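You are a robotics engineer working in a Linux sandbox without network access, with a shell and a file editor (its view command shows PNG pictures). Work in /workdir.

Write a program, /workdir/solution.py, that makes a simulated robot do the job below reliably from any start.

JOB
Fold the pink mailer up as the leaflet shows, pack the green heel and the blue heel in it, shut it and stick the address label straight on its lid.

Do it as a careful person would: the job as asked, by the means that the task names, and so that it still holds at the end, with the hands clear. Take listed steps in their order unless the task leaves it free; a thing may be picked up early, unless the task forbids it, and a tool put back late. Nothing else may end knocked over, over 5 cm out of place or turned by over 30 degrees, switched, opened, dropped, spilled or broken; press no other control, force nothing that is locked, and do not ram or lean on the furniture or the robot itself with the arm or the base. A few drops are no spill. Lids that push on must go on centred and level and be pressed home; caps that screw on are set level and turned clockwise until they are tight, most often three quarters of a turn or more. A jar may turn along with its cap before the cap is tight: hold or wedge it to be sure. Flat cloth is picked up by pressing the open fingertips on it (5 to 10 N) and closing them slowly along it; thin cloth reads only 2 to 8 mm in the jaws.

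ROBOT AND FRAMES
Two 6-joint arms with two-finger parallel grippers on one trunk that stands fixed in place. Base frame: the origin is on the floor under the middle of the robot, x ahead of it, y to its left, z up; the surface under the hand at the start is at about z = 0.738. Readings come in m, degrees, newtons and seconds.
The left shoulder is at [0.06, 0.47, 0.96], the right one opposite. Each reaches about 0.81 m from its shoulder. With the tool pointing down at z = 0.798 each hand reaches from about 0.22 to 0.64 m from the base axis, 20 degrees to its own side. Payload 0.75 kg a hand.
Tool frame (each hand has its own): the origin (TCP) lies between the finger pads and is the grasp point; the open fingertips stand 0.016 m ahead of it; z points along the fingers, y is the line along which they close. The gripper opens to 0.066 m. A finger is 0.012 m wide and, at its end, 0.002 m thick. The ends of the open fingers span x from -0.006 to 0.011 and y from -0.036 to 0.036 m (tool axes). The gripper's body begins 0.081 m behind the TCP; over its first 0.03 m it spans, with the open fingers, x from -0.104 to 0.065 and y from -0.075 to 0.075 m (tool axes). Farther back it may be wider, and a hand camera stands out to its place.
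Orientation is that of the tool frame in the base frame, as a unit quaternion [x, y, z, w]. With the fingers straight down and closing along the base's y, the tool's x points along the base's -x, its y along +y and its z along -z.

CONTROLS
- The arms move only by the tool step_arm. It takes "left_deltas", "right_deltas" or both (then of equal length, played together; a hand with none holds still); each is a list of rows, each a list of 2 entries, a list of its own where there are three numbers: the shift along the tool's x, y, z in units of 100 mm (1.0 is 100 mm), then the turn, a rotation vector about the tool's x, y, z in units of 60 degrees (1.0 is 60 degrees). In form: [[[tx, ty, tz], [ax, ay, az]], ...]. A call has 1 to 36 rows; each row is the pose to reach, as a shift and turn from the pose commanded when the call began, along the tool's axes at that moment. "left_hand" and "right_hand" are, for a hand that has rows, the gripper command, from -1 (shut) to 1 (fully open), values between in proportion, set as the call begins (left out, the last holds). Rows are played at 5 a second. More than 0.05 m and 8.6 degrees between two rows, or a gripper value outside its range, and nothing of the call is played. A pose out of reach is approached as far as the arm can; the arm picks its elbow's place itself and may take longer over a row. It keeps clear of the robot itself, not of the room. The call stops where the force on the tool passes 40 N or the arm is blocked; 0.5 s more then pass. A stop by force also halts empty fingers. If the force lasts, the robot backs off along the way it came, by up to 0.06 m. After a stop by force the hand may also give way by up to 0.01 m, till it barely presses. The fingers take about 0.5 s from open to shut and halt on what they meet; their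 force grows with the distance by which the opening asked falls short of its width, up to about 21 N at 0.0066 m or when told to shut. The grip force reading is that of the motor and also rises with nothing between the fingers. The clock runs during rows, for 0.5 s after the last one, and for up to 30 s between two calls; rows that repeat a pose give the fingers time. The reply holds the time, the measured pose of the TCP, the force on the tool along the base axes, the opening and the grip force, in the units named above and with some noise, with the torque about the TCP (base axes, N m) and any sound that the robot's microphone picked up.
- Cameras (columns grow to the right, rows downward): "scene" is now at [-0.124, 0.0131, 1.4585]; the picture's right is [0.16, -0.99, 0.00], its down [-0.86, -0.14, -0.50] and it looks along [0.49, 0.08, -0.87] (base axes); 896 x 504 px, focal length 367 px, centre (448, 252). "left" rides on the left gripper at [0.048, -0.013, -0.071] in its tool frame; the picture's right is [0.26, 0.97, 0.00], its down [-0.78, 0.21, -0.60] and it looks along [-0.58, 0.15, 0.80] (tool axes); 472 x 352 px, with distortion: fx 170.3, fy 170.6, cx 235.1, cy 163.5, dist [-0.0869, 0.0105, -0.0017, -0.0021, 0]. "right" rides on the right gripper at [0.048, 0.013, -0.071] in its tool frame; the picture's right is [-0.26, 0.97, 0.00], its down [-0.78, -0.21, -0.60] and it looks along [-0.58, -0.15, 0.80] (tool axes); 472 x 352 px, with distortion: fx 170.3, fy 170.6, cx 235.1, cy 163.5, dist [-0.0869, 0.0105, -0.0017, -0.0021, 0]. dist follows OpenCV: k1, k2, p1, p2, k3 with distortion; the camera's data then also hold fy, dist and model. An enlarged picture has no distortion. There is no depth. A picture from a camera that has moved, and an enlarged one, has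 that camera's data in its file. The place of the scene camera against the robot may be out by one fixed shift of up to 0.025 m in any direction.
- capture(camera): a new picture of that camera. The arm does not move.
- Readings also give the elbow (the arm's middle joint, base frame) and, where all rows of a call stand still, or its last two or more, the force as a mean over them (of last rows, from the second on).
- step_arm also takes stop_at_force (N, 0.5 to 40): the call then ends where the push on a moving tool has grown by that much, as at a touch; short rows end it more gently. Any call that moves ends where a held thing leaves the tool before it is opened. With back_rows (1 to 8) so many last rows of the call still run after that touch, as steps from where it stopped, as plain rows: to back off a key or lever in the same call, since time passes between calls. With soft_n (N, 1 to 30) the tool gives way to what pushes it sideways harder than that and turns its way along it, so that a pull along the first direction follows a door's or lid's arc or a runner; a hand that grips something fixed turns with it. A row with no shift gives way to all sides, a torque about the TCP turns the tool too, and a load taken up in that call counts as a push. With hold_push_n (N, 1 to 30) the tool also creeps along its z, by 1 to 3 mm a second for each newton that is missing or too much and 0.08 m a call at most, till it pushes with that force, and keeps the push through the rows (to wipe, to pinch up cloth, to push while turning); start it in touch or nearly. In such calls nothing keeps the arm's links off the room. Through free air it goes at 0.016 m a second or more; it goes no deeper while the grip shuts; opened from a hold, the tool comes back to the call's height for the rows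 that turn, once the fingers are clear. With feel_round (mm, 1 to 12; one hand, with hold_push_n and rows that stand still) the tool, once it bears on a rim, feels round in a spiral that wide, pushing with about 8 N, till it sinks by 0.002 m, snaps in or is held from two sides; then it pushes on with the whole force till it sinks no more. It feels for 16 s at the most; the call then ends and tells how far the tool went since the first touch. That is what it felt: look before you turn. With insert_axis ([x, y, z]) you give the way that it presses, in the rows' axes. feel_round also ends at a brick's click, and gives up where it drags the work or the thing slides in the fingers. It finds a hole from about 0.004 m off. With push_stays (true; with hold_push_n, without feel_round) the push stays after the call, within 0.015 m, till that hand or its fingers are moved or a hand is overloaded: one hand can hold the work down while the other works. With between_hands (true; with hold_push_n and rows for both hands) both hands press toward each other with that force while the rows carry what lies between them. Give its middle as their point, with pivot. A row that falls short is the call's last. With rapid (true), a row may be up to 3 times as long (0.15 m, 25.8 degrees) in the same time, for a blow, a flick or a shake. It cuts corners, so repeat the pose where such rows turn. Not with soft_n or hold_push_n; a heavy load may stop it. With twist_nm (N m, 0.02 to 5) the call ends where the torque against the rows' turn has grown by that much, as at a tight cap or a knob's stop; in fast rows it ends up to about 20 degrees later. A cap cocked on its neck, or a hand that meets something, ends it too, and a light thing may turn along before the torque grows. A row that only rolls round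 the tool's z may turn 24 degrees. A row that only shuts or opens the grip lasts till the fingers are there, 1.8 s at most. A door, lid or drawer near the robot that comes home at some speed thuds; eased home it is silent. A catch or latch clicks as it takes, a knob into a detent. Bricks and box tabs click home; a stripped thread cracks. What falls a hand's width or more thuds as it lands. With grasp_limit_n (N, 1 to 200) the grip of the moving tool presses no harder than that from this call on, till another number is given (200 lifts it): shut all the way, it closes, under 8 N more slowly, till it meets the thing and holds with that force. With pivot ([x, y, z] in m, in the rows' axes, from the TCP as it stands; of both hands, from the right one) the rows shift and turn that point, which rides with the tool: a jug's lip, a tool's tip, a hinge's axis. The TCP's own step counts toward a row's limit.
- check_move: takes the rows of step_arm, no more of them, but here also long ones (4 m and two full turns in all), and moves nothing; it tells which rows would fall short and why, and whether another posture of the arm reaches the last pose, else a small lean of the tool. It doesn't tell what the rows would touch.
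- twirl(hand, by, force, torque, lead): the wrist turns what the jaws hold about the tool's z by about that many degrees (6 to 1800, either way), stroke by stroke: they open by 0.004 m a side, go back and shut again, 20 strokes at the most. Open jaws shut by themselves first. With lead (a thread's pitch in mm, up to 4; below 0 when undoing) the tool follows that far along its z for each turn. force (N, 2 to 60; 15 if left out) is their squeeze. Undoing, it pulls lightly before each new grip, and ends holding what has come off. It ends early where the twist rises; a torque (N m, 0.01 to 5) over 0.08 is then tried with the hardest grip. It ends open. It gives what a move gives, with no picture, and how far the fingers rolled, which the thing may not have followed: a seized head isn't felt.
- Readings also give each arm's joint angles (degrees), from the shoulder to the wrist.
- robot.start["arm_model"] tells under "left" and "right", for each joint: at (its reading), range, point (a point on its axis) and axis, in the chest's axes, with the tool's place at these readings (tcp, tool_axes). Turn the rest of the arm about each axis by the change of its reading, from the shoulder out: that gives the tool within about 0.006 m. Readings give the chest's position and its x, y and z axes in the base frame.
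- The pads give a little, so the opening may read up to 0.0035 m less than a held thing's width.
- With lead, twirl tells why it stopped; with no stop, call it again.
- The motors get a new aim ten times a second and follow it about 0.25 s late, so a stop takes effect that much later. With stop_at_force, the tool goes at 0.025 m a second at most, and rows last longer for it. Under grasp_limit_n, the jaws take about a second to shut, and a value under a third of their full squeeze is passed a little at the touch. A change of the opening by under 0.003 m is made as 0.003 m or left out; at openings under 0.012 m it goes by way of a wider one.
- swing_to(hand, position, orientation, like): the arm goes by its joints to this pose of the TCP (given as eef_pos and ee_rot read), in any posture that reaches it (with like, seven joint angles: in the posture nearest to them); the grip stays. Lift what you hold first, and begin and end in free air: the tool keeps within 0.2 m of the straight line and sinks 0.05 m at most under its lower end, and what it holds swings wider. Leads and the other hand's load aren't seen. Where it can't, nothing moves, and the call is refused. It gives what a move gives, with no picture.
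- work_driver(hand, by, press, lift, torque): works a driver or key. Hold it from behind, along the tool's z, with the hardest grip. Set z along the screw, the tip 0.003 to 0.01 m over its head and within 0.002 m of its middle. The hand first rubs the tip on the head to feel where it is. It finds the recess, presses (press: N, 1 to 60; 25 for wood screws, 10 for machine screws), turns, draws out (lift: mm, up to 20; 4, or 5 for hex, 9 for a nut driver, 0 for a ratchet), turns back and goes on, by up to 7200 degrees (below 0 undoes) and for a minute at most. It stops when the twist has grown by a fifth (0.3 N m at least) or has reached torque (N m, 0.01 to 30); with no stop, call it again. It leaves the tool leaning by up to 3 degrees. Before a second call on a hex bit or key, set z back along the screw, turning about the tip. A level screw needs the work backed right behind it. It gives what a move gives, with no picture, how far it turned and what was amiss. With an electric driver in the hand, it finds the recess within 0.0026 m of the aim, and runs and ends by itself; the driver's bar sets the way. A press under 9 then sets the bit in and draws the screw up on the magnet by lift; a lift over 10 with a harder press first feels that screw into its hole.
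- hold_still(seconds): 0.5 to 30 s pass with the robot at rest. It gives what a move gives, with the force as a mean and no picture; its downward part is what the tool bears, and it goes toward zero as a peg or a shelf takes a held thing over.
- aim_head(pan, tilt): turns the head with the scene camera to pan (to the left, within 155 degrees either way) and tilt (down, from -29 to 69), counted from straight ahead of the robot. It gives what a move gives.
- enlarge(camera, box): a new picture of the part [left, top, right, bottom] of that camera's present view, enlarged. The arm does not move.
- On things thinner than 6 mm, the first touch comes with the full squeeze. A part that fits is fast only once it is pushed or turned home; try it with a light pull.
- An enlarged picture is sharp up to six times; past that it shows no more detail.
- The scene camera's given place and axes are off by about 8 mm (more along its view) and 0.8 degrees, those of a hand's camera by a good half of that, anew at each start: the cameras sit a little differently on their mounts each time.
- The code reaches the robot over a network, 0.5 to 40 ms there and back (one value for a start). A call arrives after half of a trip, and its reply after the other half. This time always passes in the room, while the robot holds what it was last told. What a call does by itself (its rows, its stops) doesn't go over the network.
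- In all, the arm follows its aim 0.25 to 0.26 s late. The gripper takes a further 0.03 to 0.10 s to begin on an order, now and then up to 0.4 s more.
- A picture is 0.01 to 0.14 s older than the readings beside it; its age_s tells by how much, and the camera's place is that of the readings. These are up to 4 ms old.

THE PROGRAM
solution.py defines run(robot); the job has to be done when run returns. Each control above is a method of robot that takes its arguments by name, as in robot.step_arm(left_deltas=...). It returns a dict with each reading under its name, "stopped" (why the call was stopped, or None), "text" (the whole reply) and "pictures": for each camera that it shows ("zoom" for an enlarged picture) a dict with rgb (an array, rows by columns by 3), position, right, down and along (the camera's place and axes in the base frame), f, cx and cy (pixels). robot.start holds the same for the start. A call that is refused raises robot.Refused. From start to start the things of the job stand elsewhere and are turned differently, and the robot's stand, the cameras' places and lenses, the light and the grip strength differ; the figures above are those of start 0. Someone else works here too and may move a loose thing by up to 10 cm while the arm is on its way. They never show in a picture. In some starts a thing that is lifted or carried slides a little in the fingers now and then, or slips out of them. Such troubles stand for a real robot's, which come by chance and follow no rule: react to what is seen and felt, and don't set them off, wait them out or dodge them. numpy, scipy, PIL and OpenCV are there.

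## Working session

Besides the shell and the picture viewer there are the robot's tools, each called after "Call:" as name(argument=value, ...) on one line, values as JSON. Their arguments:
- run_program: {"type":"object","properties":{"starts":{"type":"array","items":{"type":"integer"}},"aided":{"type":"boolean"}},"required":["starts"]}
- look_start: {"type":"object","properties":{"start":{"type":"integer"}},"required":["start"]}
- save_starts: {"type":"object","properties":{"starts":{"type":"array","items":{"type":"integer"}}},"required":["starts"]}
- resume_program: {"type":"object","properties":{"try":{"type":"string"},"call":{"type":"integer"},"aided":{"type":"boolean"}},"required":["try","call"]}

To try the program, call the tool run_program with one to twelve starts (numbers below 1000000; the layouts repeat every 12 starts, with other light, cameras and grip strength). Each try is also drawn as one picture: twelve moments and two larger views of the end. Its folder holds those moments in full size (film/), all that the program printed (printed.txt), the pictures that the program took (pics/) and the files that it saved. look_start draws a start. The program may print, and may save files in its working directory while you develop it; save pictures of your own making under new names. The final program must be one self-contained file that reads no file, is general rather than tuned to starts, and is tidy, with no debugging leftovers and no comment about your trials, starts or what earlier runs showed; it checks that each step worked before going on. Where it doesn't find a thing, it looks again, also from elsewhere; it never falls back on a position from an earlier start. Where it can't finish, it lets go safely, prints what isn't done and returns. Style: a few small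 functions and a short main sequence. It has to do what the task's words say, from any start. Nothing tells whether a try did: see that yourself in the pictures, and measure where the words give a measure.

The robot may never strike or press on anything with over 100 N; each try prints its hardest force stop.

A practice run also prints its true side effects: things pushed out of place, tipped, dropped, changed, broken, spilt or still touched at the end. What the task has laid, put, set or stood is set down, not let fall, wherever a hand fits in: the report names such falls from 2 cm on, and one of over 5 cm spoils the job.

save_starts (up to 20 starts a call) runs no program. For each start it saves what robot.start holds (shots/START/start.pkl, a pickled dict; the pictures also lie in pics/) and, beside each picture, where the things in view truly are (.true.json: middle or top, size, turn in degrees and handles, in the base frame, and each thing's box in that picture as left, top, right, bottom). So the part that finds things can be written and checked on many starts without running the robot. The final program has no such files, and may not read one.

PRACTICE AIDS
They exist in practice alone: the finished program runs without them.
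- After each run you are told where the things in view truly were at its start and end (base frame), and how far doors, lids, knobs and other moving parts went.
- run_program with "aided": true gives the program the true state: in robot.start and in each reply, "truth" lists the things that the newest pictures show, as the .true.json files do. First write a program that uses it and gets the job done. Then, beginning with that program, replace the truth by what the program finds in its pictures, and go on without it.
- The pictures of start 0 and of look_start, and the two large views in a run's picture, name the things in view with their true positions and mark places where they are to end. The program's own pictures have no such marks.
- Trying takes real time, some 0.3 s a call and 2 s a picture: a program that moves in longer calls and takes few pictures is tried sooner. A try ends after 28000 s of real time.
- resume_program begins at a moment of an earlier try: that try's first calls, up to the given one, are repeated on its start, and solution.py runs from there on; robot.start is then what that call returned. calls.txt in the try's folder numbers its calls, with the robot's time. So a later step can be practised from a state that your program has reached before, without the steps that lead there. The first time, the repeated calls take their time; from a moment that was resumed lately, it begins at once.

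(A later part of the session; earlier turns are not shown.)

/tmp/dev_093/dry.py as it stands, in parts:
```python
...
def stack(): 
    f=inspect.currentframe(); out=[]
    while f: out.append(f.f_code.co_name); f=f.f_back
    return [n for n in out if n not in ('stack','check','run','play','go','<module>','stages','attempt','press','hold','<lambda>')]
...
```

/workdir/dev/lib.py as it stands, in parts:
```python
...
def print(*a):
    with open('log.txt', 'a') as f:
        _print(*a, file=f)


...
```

```bash
cd /workdir; sed -n 1080,1650p solution.py
```

```text
def tuck_wings(rig):
    """Bends both wings in and carries the lid down by them till they are inside the box."""
    def at(arm, lid, wing, back=0):
        leaning, bent = rig.angles.get(LID, 0), rig.angles.get(('wing', arm.side), 0)
        return wing_pose(rig, arm.side, max(lid, leaning), max(wing, min(bent, 52)), back)

    def both(*stages, grip=None, rest=1):
        rig.play({arm: [at(arm, *stage) for stage in stages] for arm in rig.arms}, grip and dict.fromkeys(rig.arms, grip), rest)
    for arm in rig.arms:
        come(rig, arm, at(arm, 0, 0, 50), 40)
        rig.go(arm, at(arm, 0, 0, 50))
    both(*[(0, 0, back) for back in (35, 20, 10, 0)])
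    both((0, 0), grip=1e-9, rest=3)
    both(*[(0, wing) for wing in range(5, 51, 5)], rest=0)
    for arm in rig.arms:
        arm.push = -4 * arm.side * rig.box[:3, 0]
    both(*[(0, wing) for wing in range(53, 99, 5)])
    for arm in rig.arms:
        arm.push[2] = -5
    both(*[(lid, 98) for lid in (*range(3, 19, 3), *range(22, 55, 4))])
    hand_over_lid(rig)


def hand_over_lid(rig):
    """The right hand takes the lid over from above and creases it, so that it stays half shut."""
    left, right = rig.arms

    def release(arm, lean):
        arm.push = np.zeros(3)
        rig.play({arm: [wing_pose(rig, arm.side, 50, 88, back, lean) for back in (0, 0, 0, 10, 25, 40, 55)]}, {arm: 0.022})
        rig.go(arm, pose(arm.side * 0.03 * rig.box[:3, 0]) @ up(arm.goal, 30), step=0.015)

    def on_lid(z):
        return hand(rig.box, (10, -20, z), (25, 0), Y)
    left.push = -4 * Z
    right.push = np.zeros(3)
    rig.play({left: [wing_pose(rig, -1, 50, 88, 0, lean) for lean in (10, 5, 0)], right: [wing_pose(rig, 1, 50, 88)]})
    release(right, 15)
    come(rig, right, on_lid(190), 0)
    rig.go(right, on_lid(190), on_lid(155))
    rig.go(right, on_lid(121), step=0.008)
    release(left, 0)
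    right.push = -6 * Z
    rig.go(right, on_lid(86), step=0.006)
    right.push = np.zeros(3)
    rig.go(right, on_lid(150), step=0.012)
    rig.go(right, on_lid(200))
    rig.go(right, aside(rig, right, right.goal))


def bend_tuck(rig, lid, tuck):
    """Pushes the tuck flap's edge toward the lid's hinge with the side of the shut fingers."""
    arm = rig.right

    def at(lid, tuck, gap=0):
        p = apply(folded({BACK: 90, LID: lid, TUCK: tuck})[TUCK], vec(6, 274, 0))
        return hand(rig.box, p, (25, np.interp(tuck, (30, 110), (12, -10))), Y) @ pose(vec(0, -8.5 - 0.9 * gap, 15 - 0.4 * gap) / 1000)
    come(rig, arm, at(lid, tuck, 35), 0)
    rig.go(arm, at(lid, tuck, 35), at(lid, tuck, 10))
    arm.push = rig.box[:3, :3] @ vec(0, 4, -2)
    rig.go(arm, at(lid, tuck), at(lid, tuck + 20), at(48, 60), at(48, 80), at(47, 100), at(45, 124), step=0.007)
    arm.push = np.zeros(3)
    rig.go(arm, at(47, 100), at(47, 70), at(47, 60, 25), step=0.01)
    rig.go(arm, up(arm.goal, 50))


def tuck_in(rig):
    """Rolls the tuck flap under with the front finger while the rear one brings the lid down."""
    arm = rig.right

    def at(y, z, lean):
        return hand(rig.box, (6, y + rig.fingertip(rig.left)[1] - 58.3, z), (25, lean), Y, -1, 50)
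    rig.go(arm, at(-62, 165, 0), grip=0.05)
    arm.push = rig.box[:3, :3] @ vec(0, 3, -2)
    rig.go(arm, at(-63, 126, -4), at(-54, 106, -8), at(-35, 99, -12), step=0.008)
    rig.go(arm, at(-35, 99, -12))
    rig.settle(arm, 0.003)
    arm.push[2] = -5
    rig.go(arm, at(-37, 82, -12), at(-46, 70, -12), step=0.005)
    arm.push[:2] = 0
    rig.go(arm, at(-58, 67, -5), step=0.004)
    arm.push, arm.offset = np.zeros(3), np.zeros(3)
    rig.go(arm, at(-62, 80, -5), at(-62, 100, -5), at(-58, 135, 0), step=0.012)


def shut_lid(rig):
    """The left hand backs the box while the right one tucks the flap in and presses the lid home."""
    left, right = rig.arms
    sight_lid(rig)
    stop = [hand(rig.box, (0, y, z), (-35, 24), -Y) for y, z in ((79, 125), (79, 45), (59, 45))]
    come(rig, left, stop[0], 0)
    rig.go(left, *stop)
    bend_tuck(rig, rig.angles[LID], rig.angles[TUCK])
    tuck_in(rig)
    rig.go(right, hand(rig.box, (6, -30, 125), (25, 0), Y), grip=0)
    rig.go(right, up(right.goal, -45), step=0.008)
    right.push = -16 * Z
    rig.go(right, up(right.goal, -15), step=0.004, rest=3)
    lift_off(rig, right)
    rig.go(left, *stop[::-1], aside(rig, left, stop[0]))


# ---------------------------------------------------------------- looking

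def region(frame, xs, ys, zs):
    return apply(frame, np.array([(x, y, z) for x in xs for y in ys for z in zs]) / 1000)


TABLE = region(np.eye(4), (200, 620), (-300, 620), (738, 820))
BENCH = np.array([(0.24, -0.12, 0.74), (0.3, 0.42, 0.74), (0.52, 0.22, 0.94)])


def viewpoints(arm, box, rng):
    """Varied poses, each in easy reach from the last, from which the hand's camera sees the blank."""
    for _ in range(5000):
        z = rz(rng.uniform(-np.pi, np.pi)) @ ry(rad(rng.uniform(0, 55))) @ -Z
        M = axes(z, Y) @ rz(rng.uniform(-2.5, 2.5))
        p = apply(box, vec(0, 0.05, 0) + rng.uniform(-0.06, 0.06, 3) * (1, 1, 0)) - M @ vec(-0.3, 0, 0.95) * rng.uniform(0.11, 0.2)
        body = p - 0.13 * z
        if p[2] - box[2, 3] > (0.1 if body[1] > 0.08 else 0.15) and 0.28 < min(p[0], body[0]) and max(p[0], body[0]) < 0.47:
            postures = map(arm.posture, line(arm.goal, pose(p, M))[::-1])
            if all(slack(q) > 8 and q[4] > 0.3 and abs(q[3]) < 1.6 for q in postures):
                yield pose(p, M)


def sight_blank(rig, arm, rng):
    """Measures the blank from nine places with a hand's camera."""
    sights, guess = [], rig.box
    for _, T in zip(range(24), viewpoints(arm, rig.box, rng)):
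        rig.go(arm, T, rest=2)
        view = rig.from_hand(arm)
        for shift in sorted(product((0, -30, 30), repeat=2), key=norm):
            seen, share = fit_flat(view, inv(view.camera) @ shifted(guess, (*shift, 0)))
            if share > 0.9:
                sights.append((arm, arm.q, view.mount, seen))
                guess = flat_pose(*(view.camera @ seen)[:2, 3], yaw_of(guess), guess[2, 3])
                break
        if len(sights) == 9:
            break
    rig.go(arm, up(arm.goal, 40))
    rig.travel(arm, rest_pose(arm))
    if len(sights) < 6:
        raise Failed(f'the {arm.name} camera does not find the blank')
    return sights


def find_blank(rig, z):
    """The flat blank's pose in the scene camera's frame."""
    rig.box = search(Likeness(rig.scene(TABLE)), z, {})
    view = rig.scene(region(rig.box, (-220, 220), (-120, 280), (0,)))
    seen, share = fit_flat(view, inv(view.camera) @ rig.box)
    if share < 0.5:
        raise Failed('the blank is not in sight')
    return seen


def survey(rig, pan, tilt):
    """Calibrates both arms and the scene camera against the flat blank."""
    for arm in rig.arms:
        rig.swing(arm, arm.posture(rest_pose(arm)))
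    rig.robot.aim_head(pan=pan, tilt=tilt)
    rig.eye = View(rig.robot.capture(camera='scene')['pictures']['scene'])
    before, rng = find_blank(rig, TABLE[0, 2]), np.random.default_rng(pan)
    box = calibrate(rig, [sight for arm in rig.arms for sight in sight_blank(rig, arm, rng)], rig.box)
    after = find_blank(rig, TABLE[0, 2])
    rig.box, rig.eye.camera = box, box @ inv(after)
    rig.backdrop = rig.scene(BENCH)
    if norm((after - before)[:2, 3]) > 0.002:
        raise Failed('the blank has been moved')


def look(rig, expected={}):
    """Brings the mailer's place and creases up to date; expected are the angles that a step should have left."""
    found = track(Likeness(rig.scene(BENCH), rig.backdrop), rig.box, rig.angles, expected)
    if found[2] < 0.7:
        likeness = Likeness(rig.scene(TABLE))
        elsewhere = search(likeness, rig.box[2, 3], rig.angles | expected)
        other = track(likeness, elsewhere, rig.angles, expected)
        if likeness(*other[:2]) > likeness(*found[:2]) + 0.15 * likeness.area:
            found = other
    rig.box, rig.angles, _ = found


def sight_lid(rig):
    """Corrects the half-shut lid's angle by where its light ends against the dark inside of the box."""
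    view, lids = rig.scene(BENCH), np.arange(30, 80, 0.5)
    edge = np.linspace((-0.04, 0.274, 0.0015), (0.04, 0.274, 0.0015), 40)
    edges = np.array([apply(on_panel(rig, TUCK, rig.angles | {BACK: 90, LID: lid}), edge) for lid in lids])
    light = map_coordinates(view.rgb[..., 0], view.project(edges).T[::-1], order=1).mean(0)
    rig.angles[LID] = lids[3 + (light[:-6] - light[6:]).argmax()]


def seek(rig, arm, what, find):
    """Looks for a thing with the scene camera, then from several places with a hand's camera."""
    for x, y in ((0, 0), (300, 400), (420, 300), (330, 150)):
        if x:
            rig.travel(arm, hand(np.eye(4), (x, -arm.side * y, 1030), (0, 0), Y), OPEN / 1000)
        for view in (rig.scene(TABLE), rig.from_hand(arm)) if x else (rig.scene(TABLE),):
            for T in find(view):
                return T
    raise Failed(f'{what} is not in sight')


# ---------------------------------------------------------------- folding

def station(rig, x, y):
    """A place for the mailer at which both hands reach what they have to."""
    return flat_pose(x, y, -np.pi / 2, rig.box[2, 3])


def near(A, B, mm=8, degrees=4):
    return norm((A - B)[:2, 3]) < mm / 1000 and abs(yaw_of(inv(A) @ B)) < rad(degrees)


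def lift_tuck(rig):
    hold(rig, rig.right, 26, 126, 39, 30)
    prise(rig, rig.left, vec(16, 220, 0), Y, 54, -Y, 45, 10)


def crack_walls(rig):
    """With the tuck flap as a handle, bends the back wall up, then tips the floor up against the front wall."""
    left, right = rig.arms
    if rig.angles.get(BACK, 0) < 35:
        hold(rig, right, 141, 36, 30, 24, 30)
        grip_tuck(rig)
        carry_tuck(rig, [(0, 5, 73), (0, 15, 66), (0, 30, 55), (0, 45, 42), (0, 62, 30), (0, 75, 20), (0, 90, 10), (0, 105, 0),
                         (0, 120, -10), (0, 134, -20), (0, 110, 5), (0, 90, 20), (0, 75, 30), (0, 64, 33)])
        leave(rig, right)
    else:
        T = tuck_pose(rig, 0, rig.angles[BACK], 15)
        come(rig, left, T @ pose((0, 0, -0.07)), OPEN)
        rig.go(left, T @ pose((0, 0, -0.07)), T)
        pinch(rig, left)
    rig.box = station(rig, 0.356, 0.175)
    carry_tuck(rig, [(0, 60, 33)])
    look(rig, {BACK: 56})
    hold(rig, right, 60, -76, 28, 26, 24)
    carry_tuck(rig, [(10, 62, 30), (20, 62, 25), (35, 62, 15), (54, 62, 5), (35, 62, 15), (20, 62, 25)])
    lift_off(rig, right, 50)
    carry_tuck(rig, [(10, 62, 35), (0, 62, 45)])
    leave(rig, right)
    rig.grip(left, OPEN / 1000)
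    rig.go(left, up(left.goal, 50))


def hold_side(rig, arm):
    hold(rig, arm, arm.side * 168, 0, 18, 30)


def raise_back(rig):
    hold_side(rig, rig.right)
    flatten_back(rig)


def turn_back_ear(rig, arm):
    hold_side(rig, rig.other(arm))
    if rig.angles[BACK] < 82:
        right_back(rig, arm)
    fold_back_ear(rig, arm)


def raise_front(rig):
    hold_side(rig, rig.right)
    flatten_front(rig)


def turn_front_ear(rig, arm):
    hold_side(rig, rig.other(arm))
    fold_front_ear(rig, arm)
    let_go(rig, arm)


def grip_tray(rig, arm):
    """The left hand takes the front wall, the right one the finished right wall."""
    T = hand(rig.box, (-40, -52, 33), (-16, -3), -Y) if arm is rig.left else hand(rig.box, (85, -15, 14), (0, 0), X)
    come(rig, arm, T, 36)
    rig.go(arm, up(T, 70))
    rig.go(arm, T, step=0.015)
    pinch(rig, arm)


def shut_side(rig, arm):
    holder, place = rig.other(arm), station(rig, *((0.335, 0.115) if arm is rig.right else (0.395, 0.085)))
    grip_tray(rig, holder)
    if rig.angles.get(('outer', arm.side), 0) < 20:
        start_side(rig, arm, station(rig, 0.36, 0.19) if arm is rig.right else place)
    if rig.box is not place:
        carry_tray(rig, holder, up(rig.box, 12))
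        set_down(rig, holder, place)
    if arm is rig.right:
        right_back(rig, arm)
    rig.go(arm, aside(rig, arm, arm.goal))
    look(rig, {('outer', arm.side): 35, BACK: 88})
    fold_side(rig, arm)
    seat_side(rig, arm)
    leave(rig, arm)


# ---------------------------------------------------------------- heels

PARKING = [(0.36, 0.5), (0.46, 0.5), (0.5, 0.41), (0.28, 0.51)]


def find_heel(rig, colour):
    return seek(rig, rig.left, f'the {colour} heel', partial(heels_in, colour=colour, table=rig.box[2, 3]))


def heel_grasp(arm, heel):
    """The handiest grasp, across the heel's width if the gripper then clears the robot, the leaflet and the wall."""
    def cost(T):
        rail, block = apply(T, np.array([(0, -0.08, -0.1), (0, 0.08, -0.1)])), apply(T, vec(-0.11, 0, -0.12))
        x, y, _ = np.vstack([rail, block]).max(0)
        cramped = max(0, 0.2 - rail[:, 0].min()) + max(0, x - 0.58) + max(0, y - 0.6)
        return 200 * cramped + 3 * abs(T[:3, 1] @ heel[:3, 0]) + abs(arm.posture(T)[5] + 1)
    return min((hand(heel @ pose(M=rz(k * np.pi / 2)), (0, 0, 7), (0, -7), X) for k in range(4)), key=cost)


def take_heel(rig, colour):
    """Picks a heel up, after a look from close by to see that it is still there."""
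    arm, heel = rig.left, find_heel(rig, colour)
    for _ in range(4):
        rig.travel(arm, up(heel_grasp(arm, heel), 110), OPEN / 1000)
        rig.go(arm, up(arm.goal, -65), rest=2)
        seen = heels_in(rig.from_hand(arm), colour, rig.box[2, 3])
        if seen and near(seen[0], heel, 12, 360):
            break
        rig.travel(arm, rest_pose(arm))
        heel = find_heel(rig, colour)
    grasp = heel_grasp(arm, seen[0] if seen else heel)
    rig.travel(arm, up(grasp, 25))
    rig.settle(arm, 0.0015)
    rig.go(arm, grasp, step=0.008)
    pinch(rig, arm, 40)
    rig.go(arm, up(grasp, 30), step=0.01)


def put_heel(rig, T):
    """Lowers the heel until it rests on something, and lets it go."""
    arm = rig.left
    for height in (22, 13, 6, 0):
        rig.go(arm, up(T, height), step=0.01 if height > 20 else 0.004)
        if rig.miss(arm)[2] > 0.004:
            break
    rig.grip(arm, arm.width + 0.009)
    rig.go(arm, up(T, 40), step=0.015)


def put_heel_aside(rig):
    T = aside(rig, rig.left, rig.left.goal)
    rig.go(rig.left, up(rig.left.goal, 70), T)
    put_heel(rig, up(T, 7 - 1000 * (T - rig.box)[2, 3]))


def parked(rig, colour):
    """Whether a heel lies clear of where the mailer is folded."""
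    x, y, _ = find_heel(rig, colour)[:3, 3]
    return y > 0.47 or (y > 0.38 and x > 0.48)


def park_heel(rig, colour):
    other = [T for name in COLOURS if name != colour for T in heels_in(rig.scene(TABLE), name, rig.box[2, 3])]
    spot = next(p for p in PARKING if all(norm(T[:2, 3] - p) > 0.085 for T in other))
    take_heel(rig, colour)
    T = heel_grasp(rig.left, flat_pose(*spot, 0, rig.box[2, 3]))
    rig.travel(rig.left, up(T, 40))
    put_heel(rig, T)
    rig.travel(rig.left, rest_pose(rig.left))


def pack_heel(rig, colour, x):
    arm = rig.left
    take_heel(rig, colour)
    T = hand(rig.box, (x, -5, 10), (0, -7), X)
    over = pose(-0.008 * rig.box[:3, 1]) @ up(T, 80)
    outside = pose(aside(rig, arm, over)[:3, 3] - 0.06 * Z, rz(rad(25)) @ over[:3, :3])
    rig.travel(arm, up(outside, -45))
    rig.go(arm, outside, over, up(T, 40))
    put_heel(rig, T)
    rig.go(arm, over, outside)
    rig.travel(arm, rest_pose(arm))


def packed(rig, colour):
    """Whether a heel shows inside the walls."""
    view = rig.scene(region(rig.box, (-100, 100), (-60, 60), (0, 60)))
    points = view.on_level(np.argwhere(coloured(view, colour))[:, ::-1], rig.box[2, 3] + 0.022)
    inside = (abs(apply(inv(rig.box), points)[:, :2]) < (0.079, 0.052)).all(1).sum()
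    return inside * (norm((view.camera - rig.box)[:3, 3]) * 1000 / view.f) ** 2 > 400


# ---------------------------------------------------------------- the label

def corner(label, bend, back=0):
    """The pinch on the label's near right corner, bent up by so many degrees."""
    M = axes(vec(-1, 1, 0), -Z)
    return label @ pose((vec(0, -11.7, 0) - back * M[:, 2]) / 1000, rx(rad(-bend))) @ pose((0.032, -0.01, 0), M)


def label_place(rig):
    return rig.box @ pose((0.012, 0, 0.0625), rx(rad(2)))


def peel_label(rig):
    """Pinches the corner that hangs over the feeder, and peels the label off from there."""
    def find(view):
        return (T for T in labels_in(view, rig.box[2, 3] + 0.0755) if not near(T, rig.box, 120, 360))
    arm = rig.right
    rig.travel(arm, rest_pose(arm))
    label = seek(rig, arm, 'the label', find)
    rig.travel(arm, up(corner(label, 30, 32), 100), 0.028)
    rig.go(arm, up(corner(label, 30, 32), 30))
    seen = next(find(rig.scene(TABLE)), label)
    if not near(seen, label):
        raise Failed('the label has been moved')
    rig.go(arm, up(corner(label, 30, 26), -2))
    rig.settle(arm, 0.001)
    rig.go(arm, up(corner(label, 30), -2), step=0.006)
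    rig.settle(arm, 0.001)
    rig.go(arm, corner(label, 30), grip=0, rest=3)
    for x, z, roll in ((31, 8, 24), (27, 21, 30), (27, 32, 30), (27, 70, 0)):
        rig.go(arm, corner(label @ pose((x / 1000, 0, z / 1000), ry(rad(-roll))) @ pose((-0.032, 0, 0)), 30), step=0.004)
        if rig.miss(arm)[2] < -0.012:
            rig.go(arm, corner(label, 30), corner(label, 30, 32), grip=0.024, step=0.004)
            raise Failed('the label does not peel')
    if any(near(T, label) for T in find(rig.scene(TABLE))):
        raise Failed('the label is still on the feeder')


def dab(rig, arm, x, y, width):
    """Presses the label down with both fingertips."""
    T = hand(label_place(rig), (x, y, 3), (35 * arm.side, 0), Y)
    arm.push = np.zeros(3)
    rig.go(arm, up(arm.goal, 12), step=0.012)
    rig.go(arm, up(T, 14), up(T, 6), grip=width / 1000, step=0.012, rest=0)
    arm.push = -8 * Z
    rig.go(arm, T, step=0.003, rest=3)


def lid_picture(rig):
    return rig.scene(region(label_place(rig), (-90, 80), (-55, 55), (0, 10)))


def labelled(rig):
    return any(near(T, label_place(rig), 25, 8) for T in labels_in(lid_picture(rig), label_place(rig)[2, 3]))


def stick_label(rig):
    """The right hand lays the label on the lid and squares it; the left one presses it down."""
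    left, right = rig.arms
    peel_label(rig)

    def held(place, tilt, height=0):
        return corner(up(place, height) @ pose((0, 0.035, 0), rx(rad(-tilt))) @ pose((0, -0.035, 0)), 34 - tilt)
    place = up(label_place(rig), 2)
    rig.go(right, held(place, 34, 60), held(place, 34, 20))
    rig.go(right, *[held(place, tilt) for tilt in (34, 18, 4)], step=0.005)
    rig.settle(right)
    seen = held_label(lid_picture(rig), place)
    if not near(seen, place, 6, 2.5):
        rig.go(right, place @ inv(seen) @ right.goal, step=0.004)
    come(rig, left, hand(place, (0, 0, 0), (-35, 0), Y), 24)
    rig.go(left, hand(place, (-30, 12, 40), (-35, 0), Y))
    for x, y, width in ((-8, 12, 24), (-28, 0, 46), (-28, 0, 0), (0, 12, 24)):
        dab(rig, left, x, y, width)
    rig.go(right, right.goal @ pose((0, -0.004, 0)), grip=0.008, rest=3)
    rig.go(right, right.goal @ pose((0, 0, -0.035)), step=0.003)
    leave(rig, right)
    for width, x in product((8, 48), (-28, -8, 12, 32)):
        dab(rig, left, x, 0, width)


# ---------------------------------------------------------------- the job

def tried(rig, step):
    """Runs a step, and tells whether it went through."""
    try:
        step(rig)
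    except (Failed, ValueError, rig.robot.Refused) as trouble:
        print(f'Trouble: {trouble}')
        rig.halt()
        return False
    return True


def hands_off(rig):
    """Sets down a heel that is still held, and takes both hands off the mailer."""
    if rig.box is None:
        return
    if rig.left.squeeze > 3 and rig.left.width > 0.035:
        tried(rig, put_heel_aside)
    for arm in 2 * rig.arms:
        tried(rig, partial(leave, arm=arm))


def attempt(rig, what, step, expected={}, spare=18, done=None, tries=3):
    """Repeats a step till it is seen to be done: by default, till the expected creases lack less than spare degrees."""
    while not (done() if done else all(rig.angles.get(name, 0) > angle - spare for name, angle in expected.items())):
        if not tries:
            raise Failed(f'could not {what}')
        tries -= 1
        tried(rig, step)
        hands_off(rig)
        look(rig, expected)


def bring(rig, x, y, step, mm, degrees):
    place = station(rig, x, y)
    attempt(rig, 'place the mailer', partial(step, target=place), done=lambda: near(rig.box, place, mm, degrees), tries=10)


def prepare(rig):
    if not any(tried(rig, partial(survey, pan=pan, tilt=tilt)) for pan, tilt in ((10, 55), (18, 58), (2, 52))):
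        raise Failed('could not find the blank')
    for colour in COLOURS:
        attempt(rig, f'move the {colour} heel aside', partial(park_heel, colour=colour), done=partial(parked, rig, colour), tries=5)
    look(rig)
    bring(rig, 0.245, 0.13, place_blank, 8, 4)


def fold_tray(rig):
    attempt(rig, 'lift the tuck flap', lift_tuck, {TUCK: 17}, 7, tries=6)
    attempt(rig, 'crease the walls', crack_walls, {FRONT: 18, BACK: 55}, 8)
    bring(rig, 0.365, 0.173, partial(drag, spot=(0, -20, 3.5)), 7, 15)
    attempt(rig, 'raise the back wall', raise_back, {BACK: 89, ('back ear', -1): -18, ('back ear', 1): -18},
            done=lambda: rig.angles[BACK] > 75)
    for arm in rig.arms:
        attempt(rig, f'turn the {arm.name} back ear in', partial(turn_back_ear, arm=arm), {('back ear', arm.side): 80, BACK: 70})
    attempt(rig, 'raise the front wall', raise_front, {FRONT: 82, ('front ear', -1): -8, ('front ear', 1): -8},
            done=lambda: rig.angles[FRONT] > 70)
    for arm in rig.arms[::-1]:
        attempt(rig, f'turn the {arm.name} front ear in', partial(turn_front_ear, arm=arm), {('front ear', arm.side): 90, FRONT: 80}, 25)
    for arm in rig.arms[::-1]:
        attempt(rig, f'lock the {arm.name} side', partial(shut_side, arm=arm), {(kind, arm.side): 90 for kind in ('outer', 'top', 'inner')})
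        rig.angles.update({(kind, arm.side): 90 for kind in list(SIDE_PANELS)[:5] if rig.angles.get(('inner', arm.side), 0) > 70})


def pack(rig):
    for colour, x in zip(COLOURS, (28, -28)):
        attempt(rig, f'pack the {colour} heel', partial(pack_heel, colour=colour, x=x), done=partial(packed, rig, colour), tries=5)


def shut(rig):
    attempt(rig, "tuck the lid's wings in", tuck_wings, {LID: 48, ('wing', -1): 85, ('wing', 1): 85})
    attempt(rig, 'shut the lid', shut_lid, {LID: 91, TUCK: 89}, 8, tries=5)


def add_label(rig):
    bring(rig, 0.405, 0.085, partial(drag, spot=(0, 0, 62.5)), 15, 25)
    attempt(rig, 'stick the label on', stick_label, done=partial(labelled, rig))


JOB = [('laying the blank ready', prepare), ('folding the mailer', fold_tray), ('packing the heels', pack),
       ('shutting the mailer', shut), ('labelling it', add_label)]


def run(robot):
    rig = Rig(robot)
    for k, (_, part) in enumerate(JOB):
        if not tried(rig, part):
            hands_off(rig)
            print('Not done: ' + ', '.join(what for what, _ in JOB[k:]))
            return
```

```bash
cd /workdir; cp solution.py /tmp/final_before.py; grep -nE '.{121,}' dev/p*.py; which black yapf autopep8 ruff 2>/dev/null
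```

```text
dev/p25_box.py:15:    'front ear': ('front', (85, 0), [(85, -112.5), (109, -110.5), (134, -96.3), (134, -60.5), (130, -56.7), (85, -56.7)]),
dev/p25_box.py:20:    'wing': ('lid', (77, 0), [(77, 117), (87, 119), (95, 123), (105, 131), (115, 142.5), (128.3, 162), (128.3, 194.5), (77, 213)])}
dev/p2_rig.py:4:SERVO = rad([[0, 0.2, 0, 0, 0, 0], [0, 0.14, 0.12, 0.2, 0.2, 0], [0.17, 0.7, 0.4, 0.2, 0.25, 0.2], [0, 0.047, 0.04, 0, 0, 0]])
dev/p2_rig.py:37:        """The joints close to near that put the tip in place; its direction gives way at a limit or a straight wrist."""
dev/p2_rig.py:45:            e = np.r_[(target[:3, 3] - T[:3, 3]) * 200, rotvec(target[:3, :3] @ T[:3, :3].T), (near - q) * 0.08, over * 3]
dev/p3_see.py:39:        pink, bright = (layer - np.percentile(layer[lit & shown], 35) for layer in (pinkness(rgb), np.log(green + blue + 30)))
dev/p3_see.py:108:        fit = least_squares(off, np.zeros(6), loss='cauchy', f_scale=max(0.5, reach / 5), x_scale=[1e-3] * 3 + [1e-2] * 3)
dev/p3_see.py:244:HEEL = np.array([(x, y, 15 + 0.145 * x) for x, y in [(-26.5, -21), (-26.5, 21), *(TURNS[np.r_[-90:91:15], :2, 0] * 22.5 + (4, 0))]])
dev/p3_see.py:276:            return place @ pose((left + right) * (0.5, 0.5, 0), rz(np.arctan2(*(right - left)[1::-1]))) @ pose((0, -0.035, 0))
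dev/p55_look.py:18:        p = apply(box, vec(0, 0.05, 0) + rng.uniform(-0.06, 0.06, 3) * (1, 1, 0)) - M @ vec(-0.3, 0, 0.95) * rng.uniform(0.11, 0.2)
dev/p55_look.py:20:        if p[2] - box[2, 3] > (0.1 if body[1] > 0.08 else 0.15) and 0.28 < min(p[0], body[0]) and max(p[0], body[0]) < 0.47:
dev/p5_moves.py:33:    return pose((np.clip(x, 0.27, max(x0 + 0.06, 0.3)), y0 - arm.side * max(arm.side * (y0 - y), 0.2), np.clip(z, z0 + 0.15, 1)), T[:3, :3])
dev/p5_moves.py:88:    press(rig, arm, hand(rig.box, (x, y, 3.5 + 4.8 * sd(lean)), (arm.side * lean, 0), flip * arm.side * Y), force, width)
dev/p5_moves.py:115:        return hand(pose(apply(box, vec(side * (78 + gap), 238, 0) / 1000)), (0, 0, 0), (-8, 14) if side > 0 else (0, -3), -X)
dev/p5_moves.py:160:    rig.play({arm: line(arm.goal, at(0, 6, length * sd(reached) + 5), 0.006), holder: [holder.goal]}, {arm: OPEN / 1000})
dev/p5_moves.py:167:        return hinge + ((length + 1.5) * cd(a) + 1.5 * sd(a) - 0.3 * depth * cd(a)) * out + max(length * sd(a) - depth, 5) * Z
dev/p5_moves.py:182:    path = [hinge + (0, 60, 40), hinge + (0, 60, 3.5), hinge + (0, 49, 3.5)] + [behind(hinge, Y, 54, a) for a in range(18, 80, 10)]
dev/p5_moves.py:355:    for way in ([(77, 85, 26), (67, 77, 26)], [(62, 65, 24), (62, 53, 20)], [(59, 41, 16), (56, 28, 12)], [(60, 13, -5)]):
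dev/p5_moves.py:416:        rig.play({arm: [at(arm, *stage) for stage in stages] for arm in rig.arms}, grip and dict.fromkeys(rig.arms, grip), rest)
dev/p5_moves.py:441:        rig.play({arm: [wing_pose(rig, arm.side, 50, 88, back, lean) for back in (0, 0, 0, 10, 25, 40, 55)]}, {arm: 0.022})
dev/p5_moves.py:473:        return hand(rig.box, p, (25, np.interp(tuck, (30, 110), (12, -10))), Y) @ pose(vec(0, -8.5 - 0.9 * gap, 15 - 0.4 * gap) / 1000)
dev/p6_job.py:25:        carry_tuck(rig, [(0, 5, 73), (0, 15, 66), (0, 30, 55), (0, 45, 42), (0, 62, 30), (0, 75, 20), (0, 90, 10), (0, 105, 0),
dev/p6_job.py:223:        rig.go(arm, corner(label @ pose((x / 1000, 0, z / 1000), ry(rad(-roll))) @ pose((-0.032, 0, 0)), 30), step=0.004)
dev/p6_job.py:313:    attempt(rig, 'place the mailer', partial(step, target=place), done=lambda: near(rig.box, place, mm, degrees), tries=10)
dev/p6_job.py:320:        attempt(rig, f'move the {colour} heel aside', partial(park_heel, colour=colour), done=partial(parked, rig, colour), tries=5)
dev/p6_job.py:332:        attempt(rig, f'turn the {arm.name} back ear in', partial(turn_back_ear, arm=arm), {('back ear', arm.side): 80, BACK: 70})
dev/p6_job.py:336:        attempt(rig, f'turn the {arm.name} front ear in', partial(turn_front_ear, arm=arm), {('front ear', arm.side): 90, FRONT: 80}, 25)
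dev/p6_job.py:338:        attempt(rig, f'lock the {arm.name} side', partial(shut_side, arm=arm), {(kind, arm.side): 90 for kind in ('outer', 'top', 'inner')})
dev/p6_job.py:339:        rig.angles.update({(kind, arm.side): 90 for kind in list(SIDE_PANELS)[:5] if rig.angles.get(('inner', arm.side), 0) > 70})
dev/p6_job.py:344:        attempt(rig, f'pack the {colour} heel', partial(pack_heel, colour=colour, x=x), done=partial(packed, rig, colour), tries=5)
dev/plate.py:6:print('leaflet foot',hit(p,361,127,.738),hit(p,510,146,.738), 'table far-left',hit(p,283,98,.738), 'table front',hit(p,890,352,.738))
dev/plate.py:15:        ims.append(cv2.resize((255*(m[100:260,120:360,::-1]/255)**.6).astype(np.uint8),None,fx=3,fy=3,interpolation=cv2.INTER_CUBIC))
```

View /workdir/runs/111_start64/film.png

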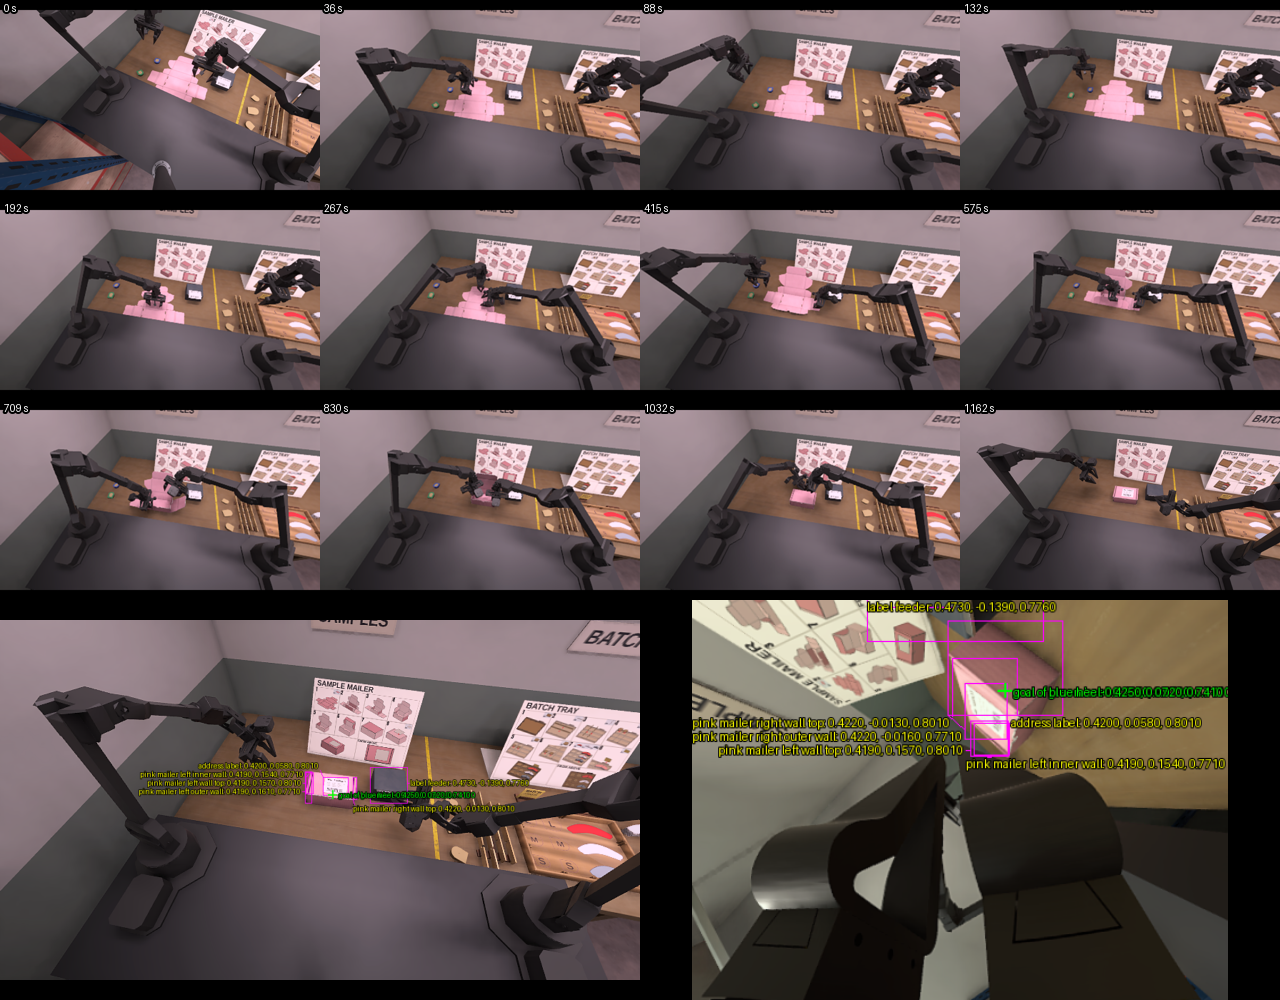

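```bash
cd /workdir/dev; mkdir -p /tmp/parts_bak; cp p[0-9]*.py /tmp/parts_bak/
cat > /tmp/wrap.py <<'EOF'
import glob, io, tokenize
def wrap(l):
    """break at the shallowest comma / keyword that lets both halves fit"""
    toks=[]
    try:
        for t in tokenize.generate_tokens(io.StringIO(l.strip()+'\n').readline): toks.append(t)
    except Exception: pass
    ind=len(l)-len(l.lstrip()); stack=[]; cands=[]
    for t in toks:
        c=t.start[1]+ind
        if t.string in '([{' and t.string: stack.append(c+1)
        elif t.string in ')]}' and t.string:
            if stack: stack.pop()
        elif stack and t.string==',': cands.append((len(stack),c+1,stack[-1]))
        elif stack and t.string in('for','if'): cands.append((len(stack),c-1,stack[-1]))
    ok=[(d,-c,col) for d,c,col in cands if c<=120 and col+len(l[c:].strip())<=120]
    if not ok: return None
    d,c,col=min(ok); c=-c
    return l[:c]+'\n'+' '*col+l[c:].strip()
for f in sorted(glob.glob('p[0-9]*_*.py')):
    for l in open(f).read().split('\n'):
        if len(l)>120: print(f); print(wrap(l) or 'MANUAL '+l)
EOF
python3 /tmp/wrap.py; cat ed.py
```

```text
p25_box.py
    'front ear': ('front', (85, 0),
                  [(85, -112.5), (109, -110.5), (134, -96.3), (134, -60.5), (130, -56.7), (85, -56.7)]),
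p25_box.py
    'wing': ('lid', (77, 0),
             [(77, 117), (87, 119), (95, 123), (105, 131), (115, 142.5), (128.3, 162), (128.3, 194.5), (77, 213)])}
p2_rig.py
SERVO = rad([[0, 0.2, 0, 0, 0, 0], [0, 0.14, 0.12, 0.2, 0.2, 0], [0.17, 0.7, 0.4, 0.2, 0.25, 0.2],
             [0, 0.047, 0.04, 0, 0, 0]])
p2_rig.py
MANUAL         """The joints close to near that put the tip in place; its direction gives way at a limit or a straight wrist."""
p2_rig.py
            e = np.r_[(target[:3, 3] - T[:3, 3]) * 200, rotvec(target[:3, :3] @ T[:3, :3].T), (near - q) * 0.08,
                      over * 3]
p3_see.py
        pink, bright = (layer - np.percentile(layer[lit & shown], 35)
                        for layer in (pinkness(rgb), np.log(green + blue + 30)))
p3_see.py
        fit = least_squares(off, np.zeros(6), loss='cauchy', f_scale=max(0.5, reach / 5),
                            x_scale=[1e-3] * 3 + [1e-2] * 3)
p3_see.py
HEEL = np.array([(x, y, 15 + 0.145 * x) for x,
                 y in [(-26.5, -21), (-26.5, 21), *(TURNS[np.r_[-90:91:15], :2, 0] * 22.5 + (4, 0))]])
p3_see.py
            return place @ pose((left + right) * (0.5, 0.5, 0),
                                rz(np.arctan2(*(right - left)[1::-1]))) @ pose((0, -0.035, 0))
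p55_look.py
        p = apply(box, vec(0, 0.05, 0) + rng.uniform(-0.06, 0.06,
                                                     3) * (1, 1, 0)) - M @ vec(-0.3, 0, 0.95) * rng.uniform(0.11, 0.2)
p55_look.py
        if p[2] - box[2, 3] > (0.1 if body[1] > 0.08 else 0.15) and 0.28 < min(p[0], body[0]) and max(p[0],
                                                                                                      body[0]) < 0.47:
p5_moves.py
    return pose((np.clip(x, 0.27, max(x0 + 0.06, 0.3)), y0 - arm.side * max(arm.side * (y0 - y), 0.2),
                 np.clip(z, z0 + 0.15, 1)), T[:3, :3])
p5_moves.py
    press(rig, arm, hand(rig.box, (x, y, 3.5 + 4.8 * sd(lean)), (arm.side * lean, 0), flip * arm.side * Y), force,
          width)
p5_moves.py
        return hand(pose(apply(box, vec(side * (78 + gap), 238, 0) / 1000)), (0, 0, 0), (-8, 14)
                    if side > 0 else (0, -3), -X)
p5_moves.py
    rig.play({arm: line(arm.goal, at(0, 6, length * sd(reached) + 5), 0.006), holder: [holder.goal]},
             {arm: OPEN / 1000})
p5_moves.py
        return hinge + ((length + 1.5) * cd(a) + 1.5 * sd(a) - 0.3 * depth * cd(a)) * out + max(length * sd(a) - depth,
                                                                                                5) * Z
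p5_moves.py
    path = [hinge + (0, 60, 40), hinge + (0, 60, 3.5), hinge + (0, 49, 3.5)] + [behind(hinge, Y, 54, a)
                                                                                for a in range(18, 80, 10)]
p5_moves.py
    for way in ([(77, 85, 26), (67, 77, 26)], [(62, 65, 24), (62, 53, 20)], [(59, 41, 16), (56, 28, 12)],
                [(60, 13, -5)]):
p5_moves.py
        rig.play({arm: [at(arm, *stage) for stage in stages] for arm in rig.arms},
                 grip and dict.fromkeys(rig.arms, grip), rest)
p5_moves.py
        rig.play({arm: [wing_pose(rig, arm.side, 50, 88, back, lean) for back in (0, 0, 0, 10, 25, 40, 55)]},
                 {arm: 0.022})
p5_moves.py
        return hand(rig.box, p, (25, np.interp(tuck, (30, 110), (12, -10))),
                    Y) @ pose(vec(0, -8.5 - 0.9 * gap, 15 - 0.4 * gap) / 1000)
p6_job.py
        carry_tuck(rig, [(0, 5, 73), (0, 15, 66), (0, 30, 55), (0, 45, 42), (0, 62, 30), (0, 75, 20), (0, 90, 10),
                         (0, 105, 0),
p6_job.py
        rig.go(arm, corner(label @ pose((x / 1000, 0, z / 1000), ry(rad(-roll))) @ pose((-0.032, 0, 0)), 30),
               step=0.004)
p6_job.py
    attempt(rig, 'place the mailer', partial(step, target=place), done=lambda: near(rig.box, place, mm, degrees),
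            tries=10)
p6_job.py
        attempt(rig, f'move the {colour} heel aside', partial(park_heel, colour=colour),
                done=partial(parked, rig, colour), tries=5)
p6_job.py
        attempt(rig, f'turn the {arm.name} back ear in', partial(turn_back_ear, arm=arm),
                {('back ear', arm.side): 80, BACK: 70})
p6_job.py
        attempt(rig, f'turn the {arm.name} front ear in', partial(turn_front_ear, arm=arm),
                {('front ear', arm.side): 90, FRONT: 80}, 25)
p6_job.py
        attempt(rig, f'lock the {arm.name} side', partial(shut_side, arm=arm),
                {(kind, arm.side): 90 for kind in ('outer', 'top', 'inner')})
p6_job.py
        rig.angles.update({(kind, arm.side): 90 for kind in list(SIDE_PANELS)[:5]
                           if rig.angles.get(('inner', arm.side), 0) > 70})
p6_job.py
        attempt(rig, f'pack the {colour} heel', partial(pack_heel, colour=colour, x=x),
                done=partial(packed, rig, colour), tries=5)
def sub(f,*pairs):
    s=open(f).read()
    for a,b in zip(pairs[::2],pairs[1::2]):
        assert a in s,(f,a)
        s=s.replace(a,b)
    open(f,'w').write(s)
def cut(f,a,b,new):
    s=open(f).read(); i=s.index(a); j=s.index(b,i+1) if b else len(s)
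    open(f,'w').write(s[:i]+new+s[j:])
```

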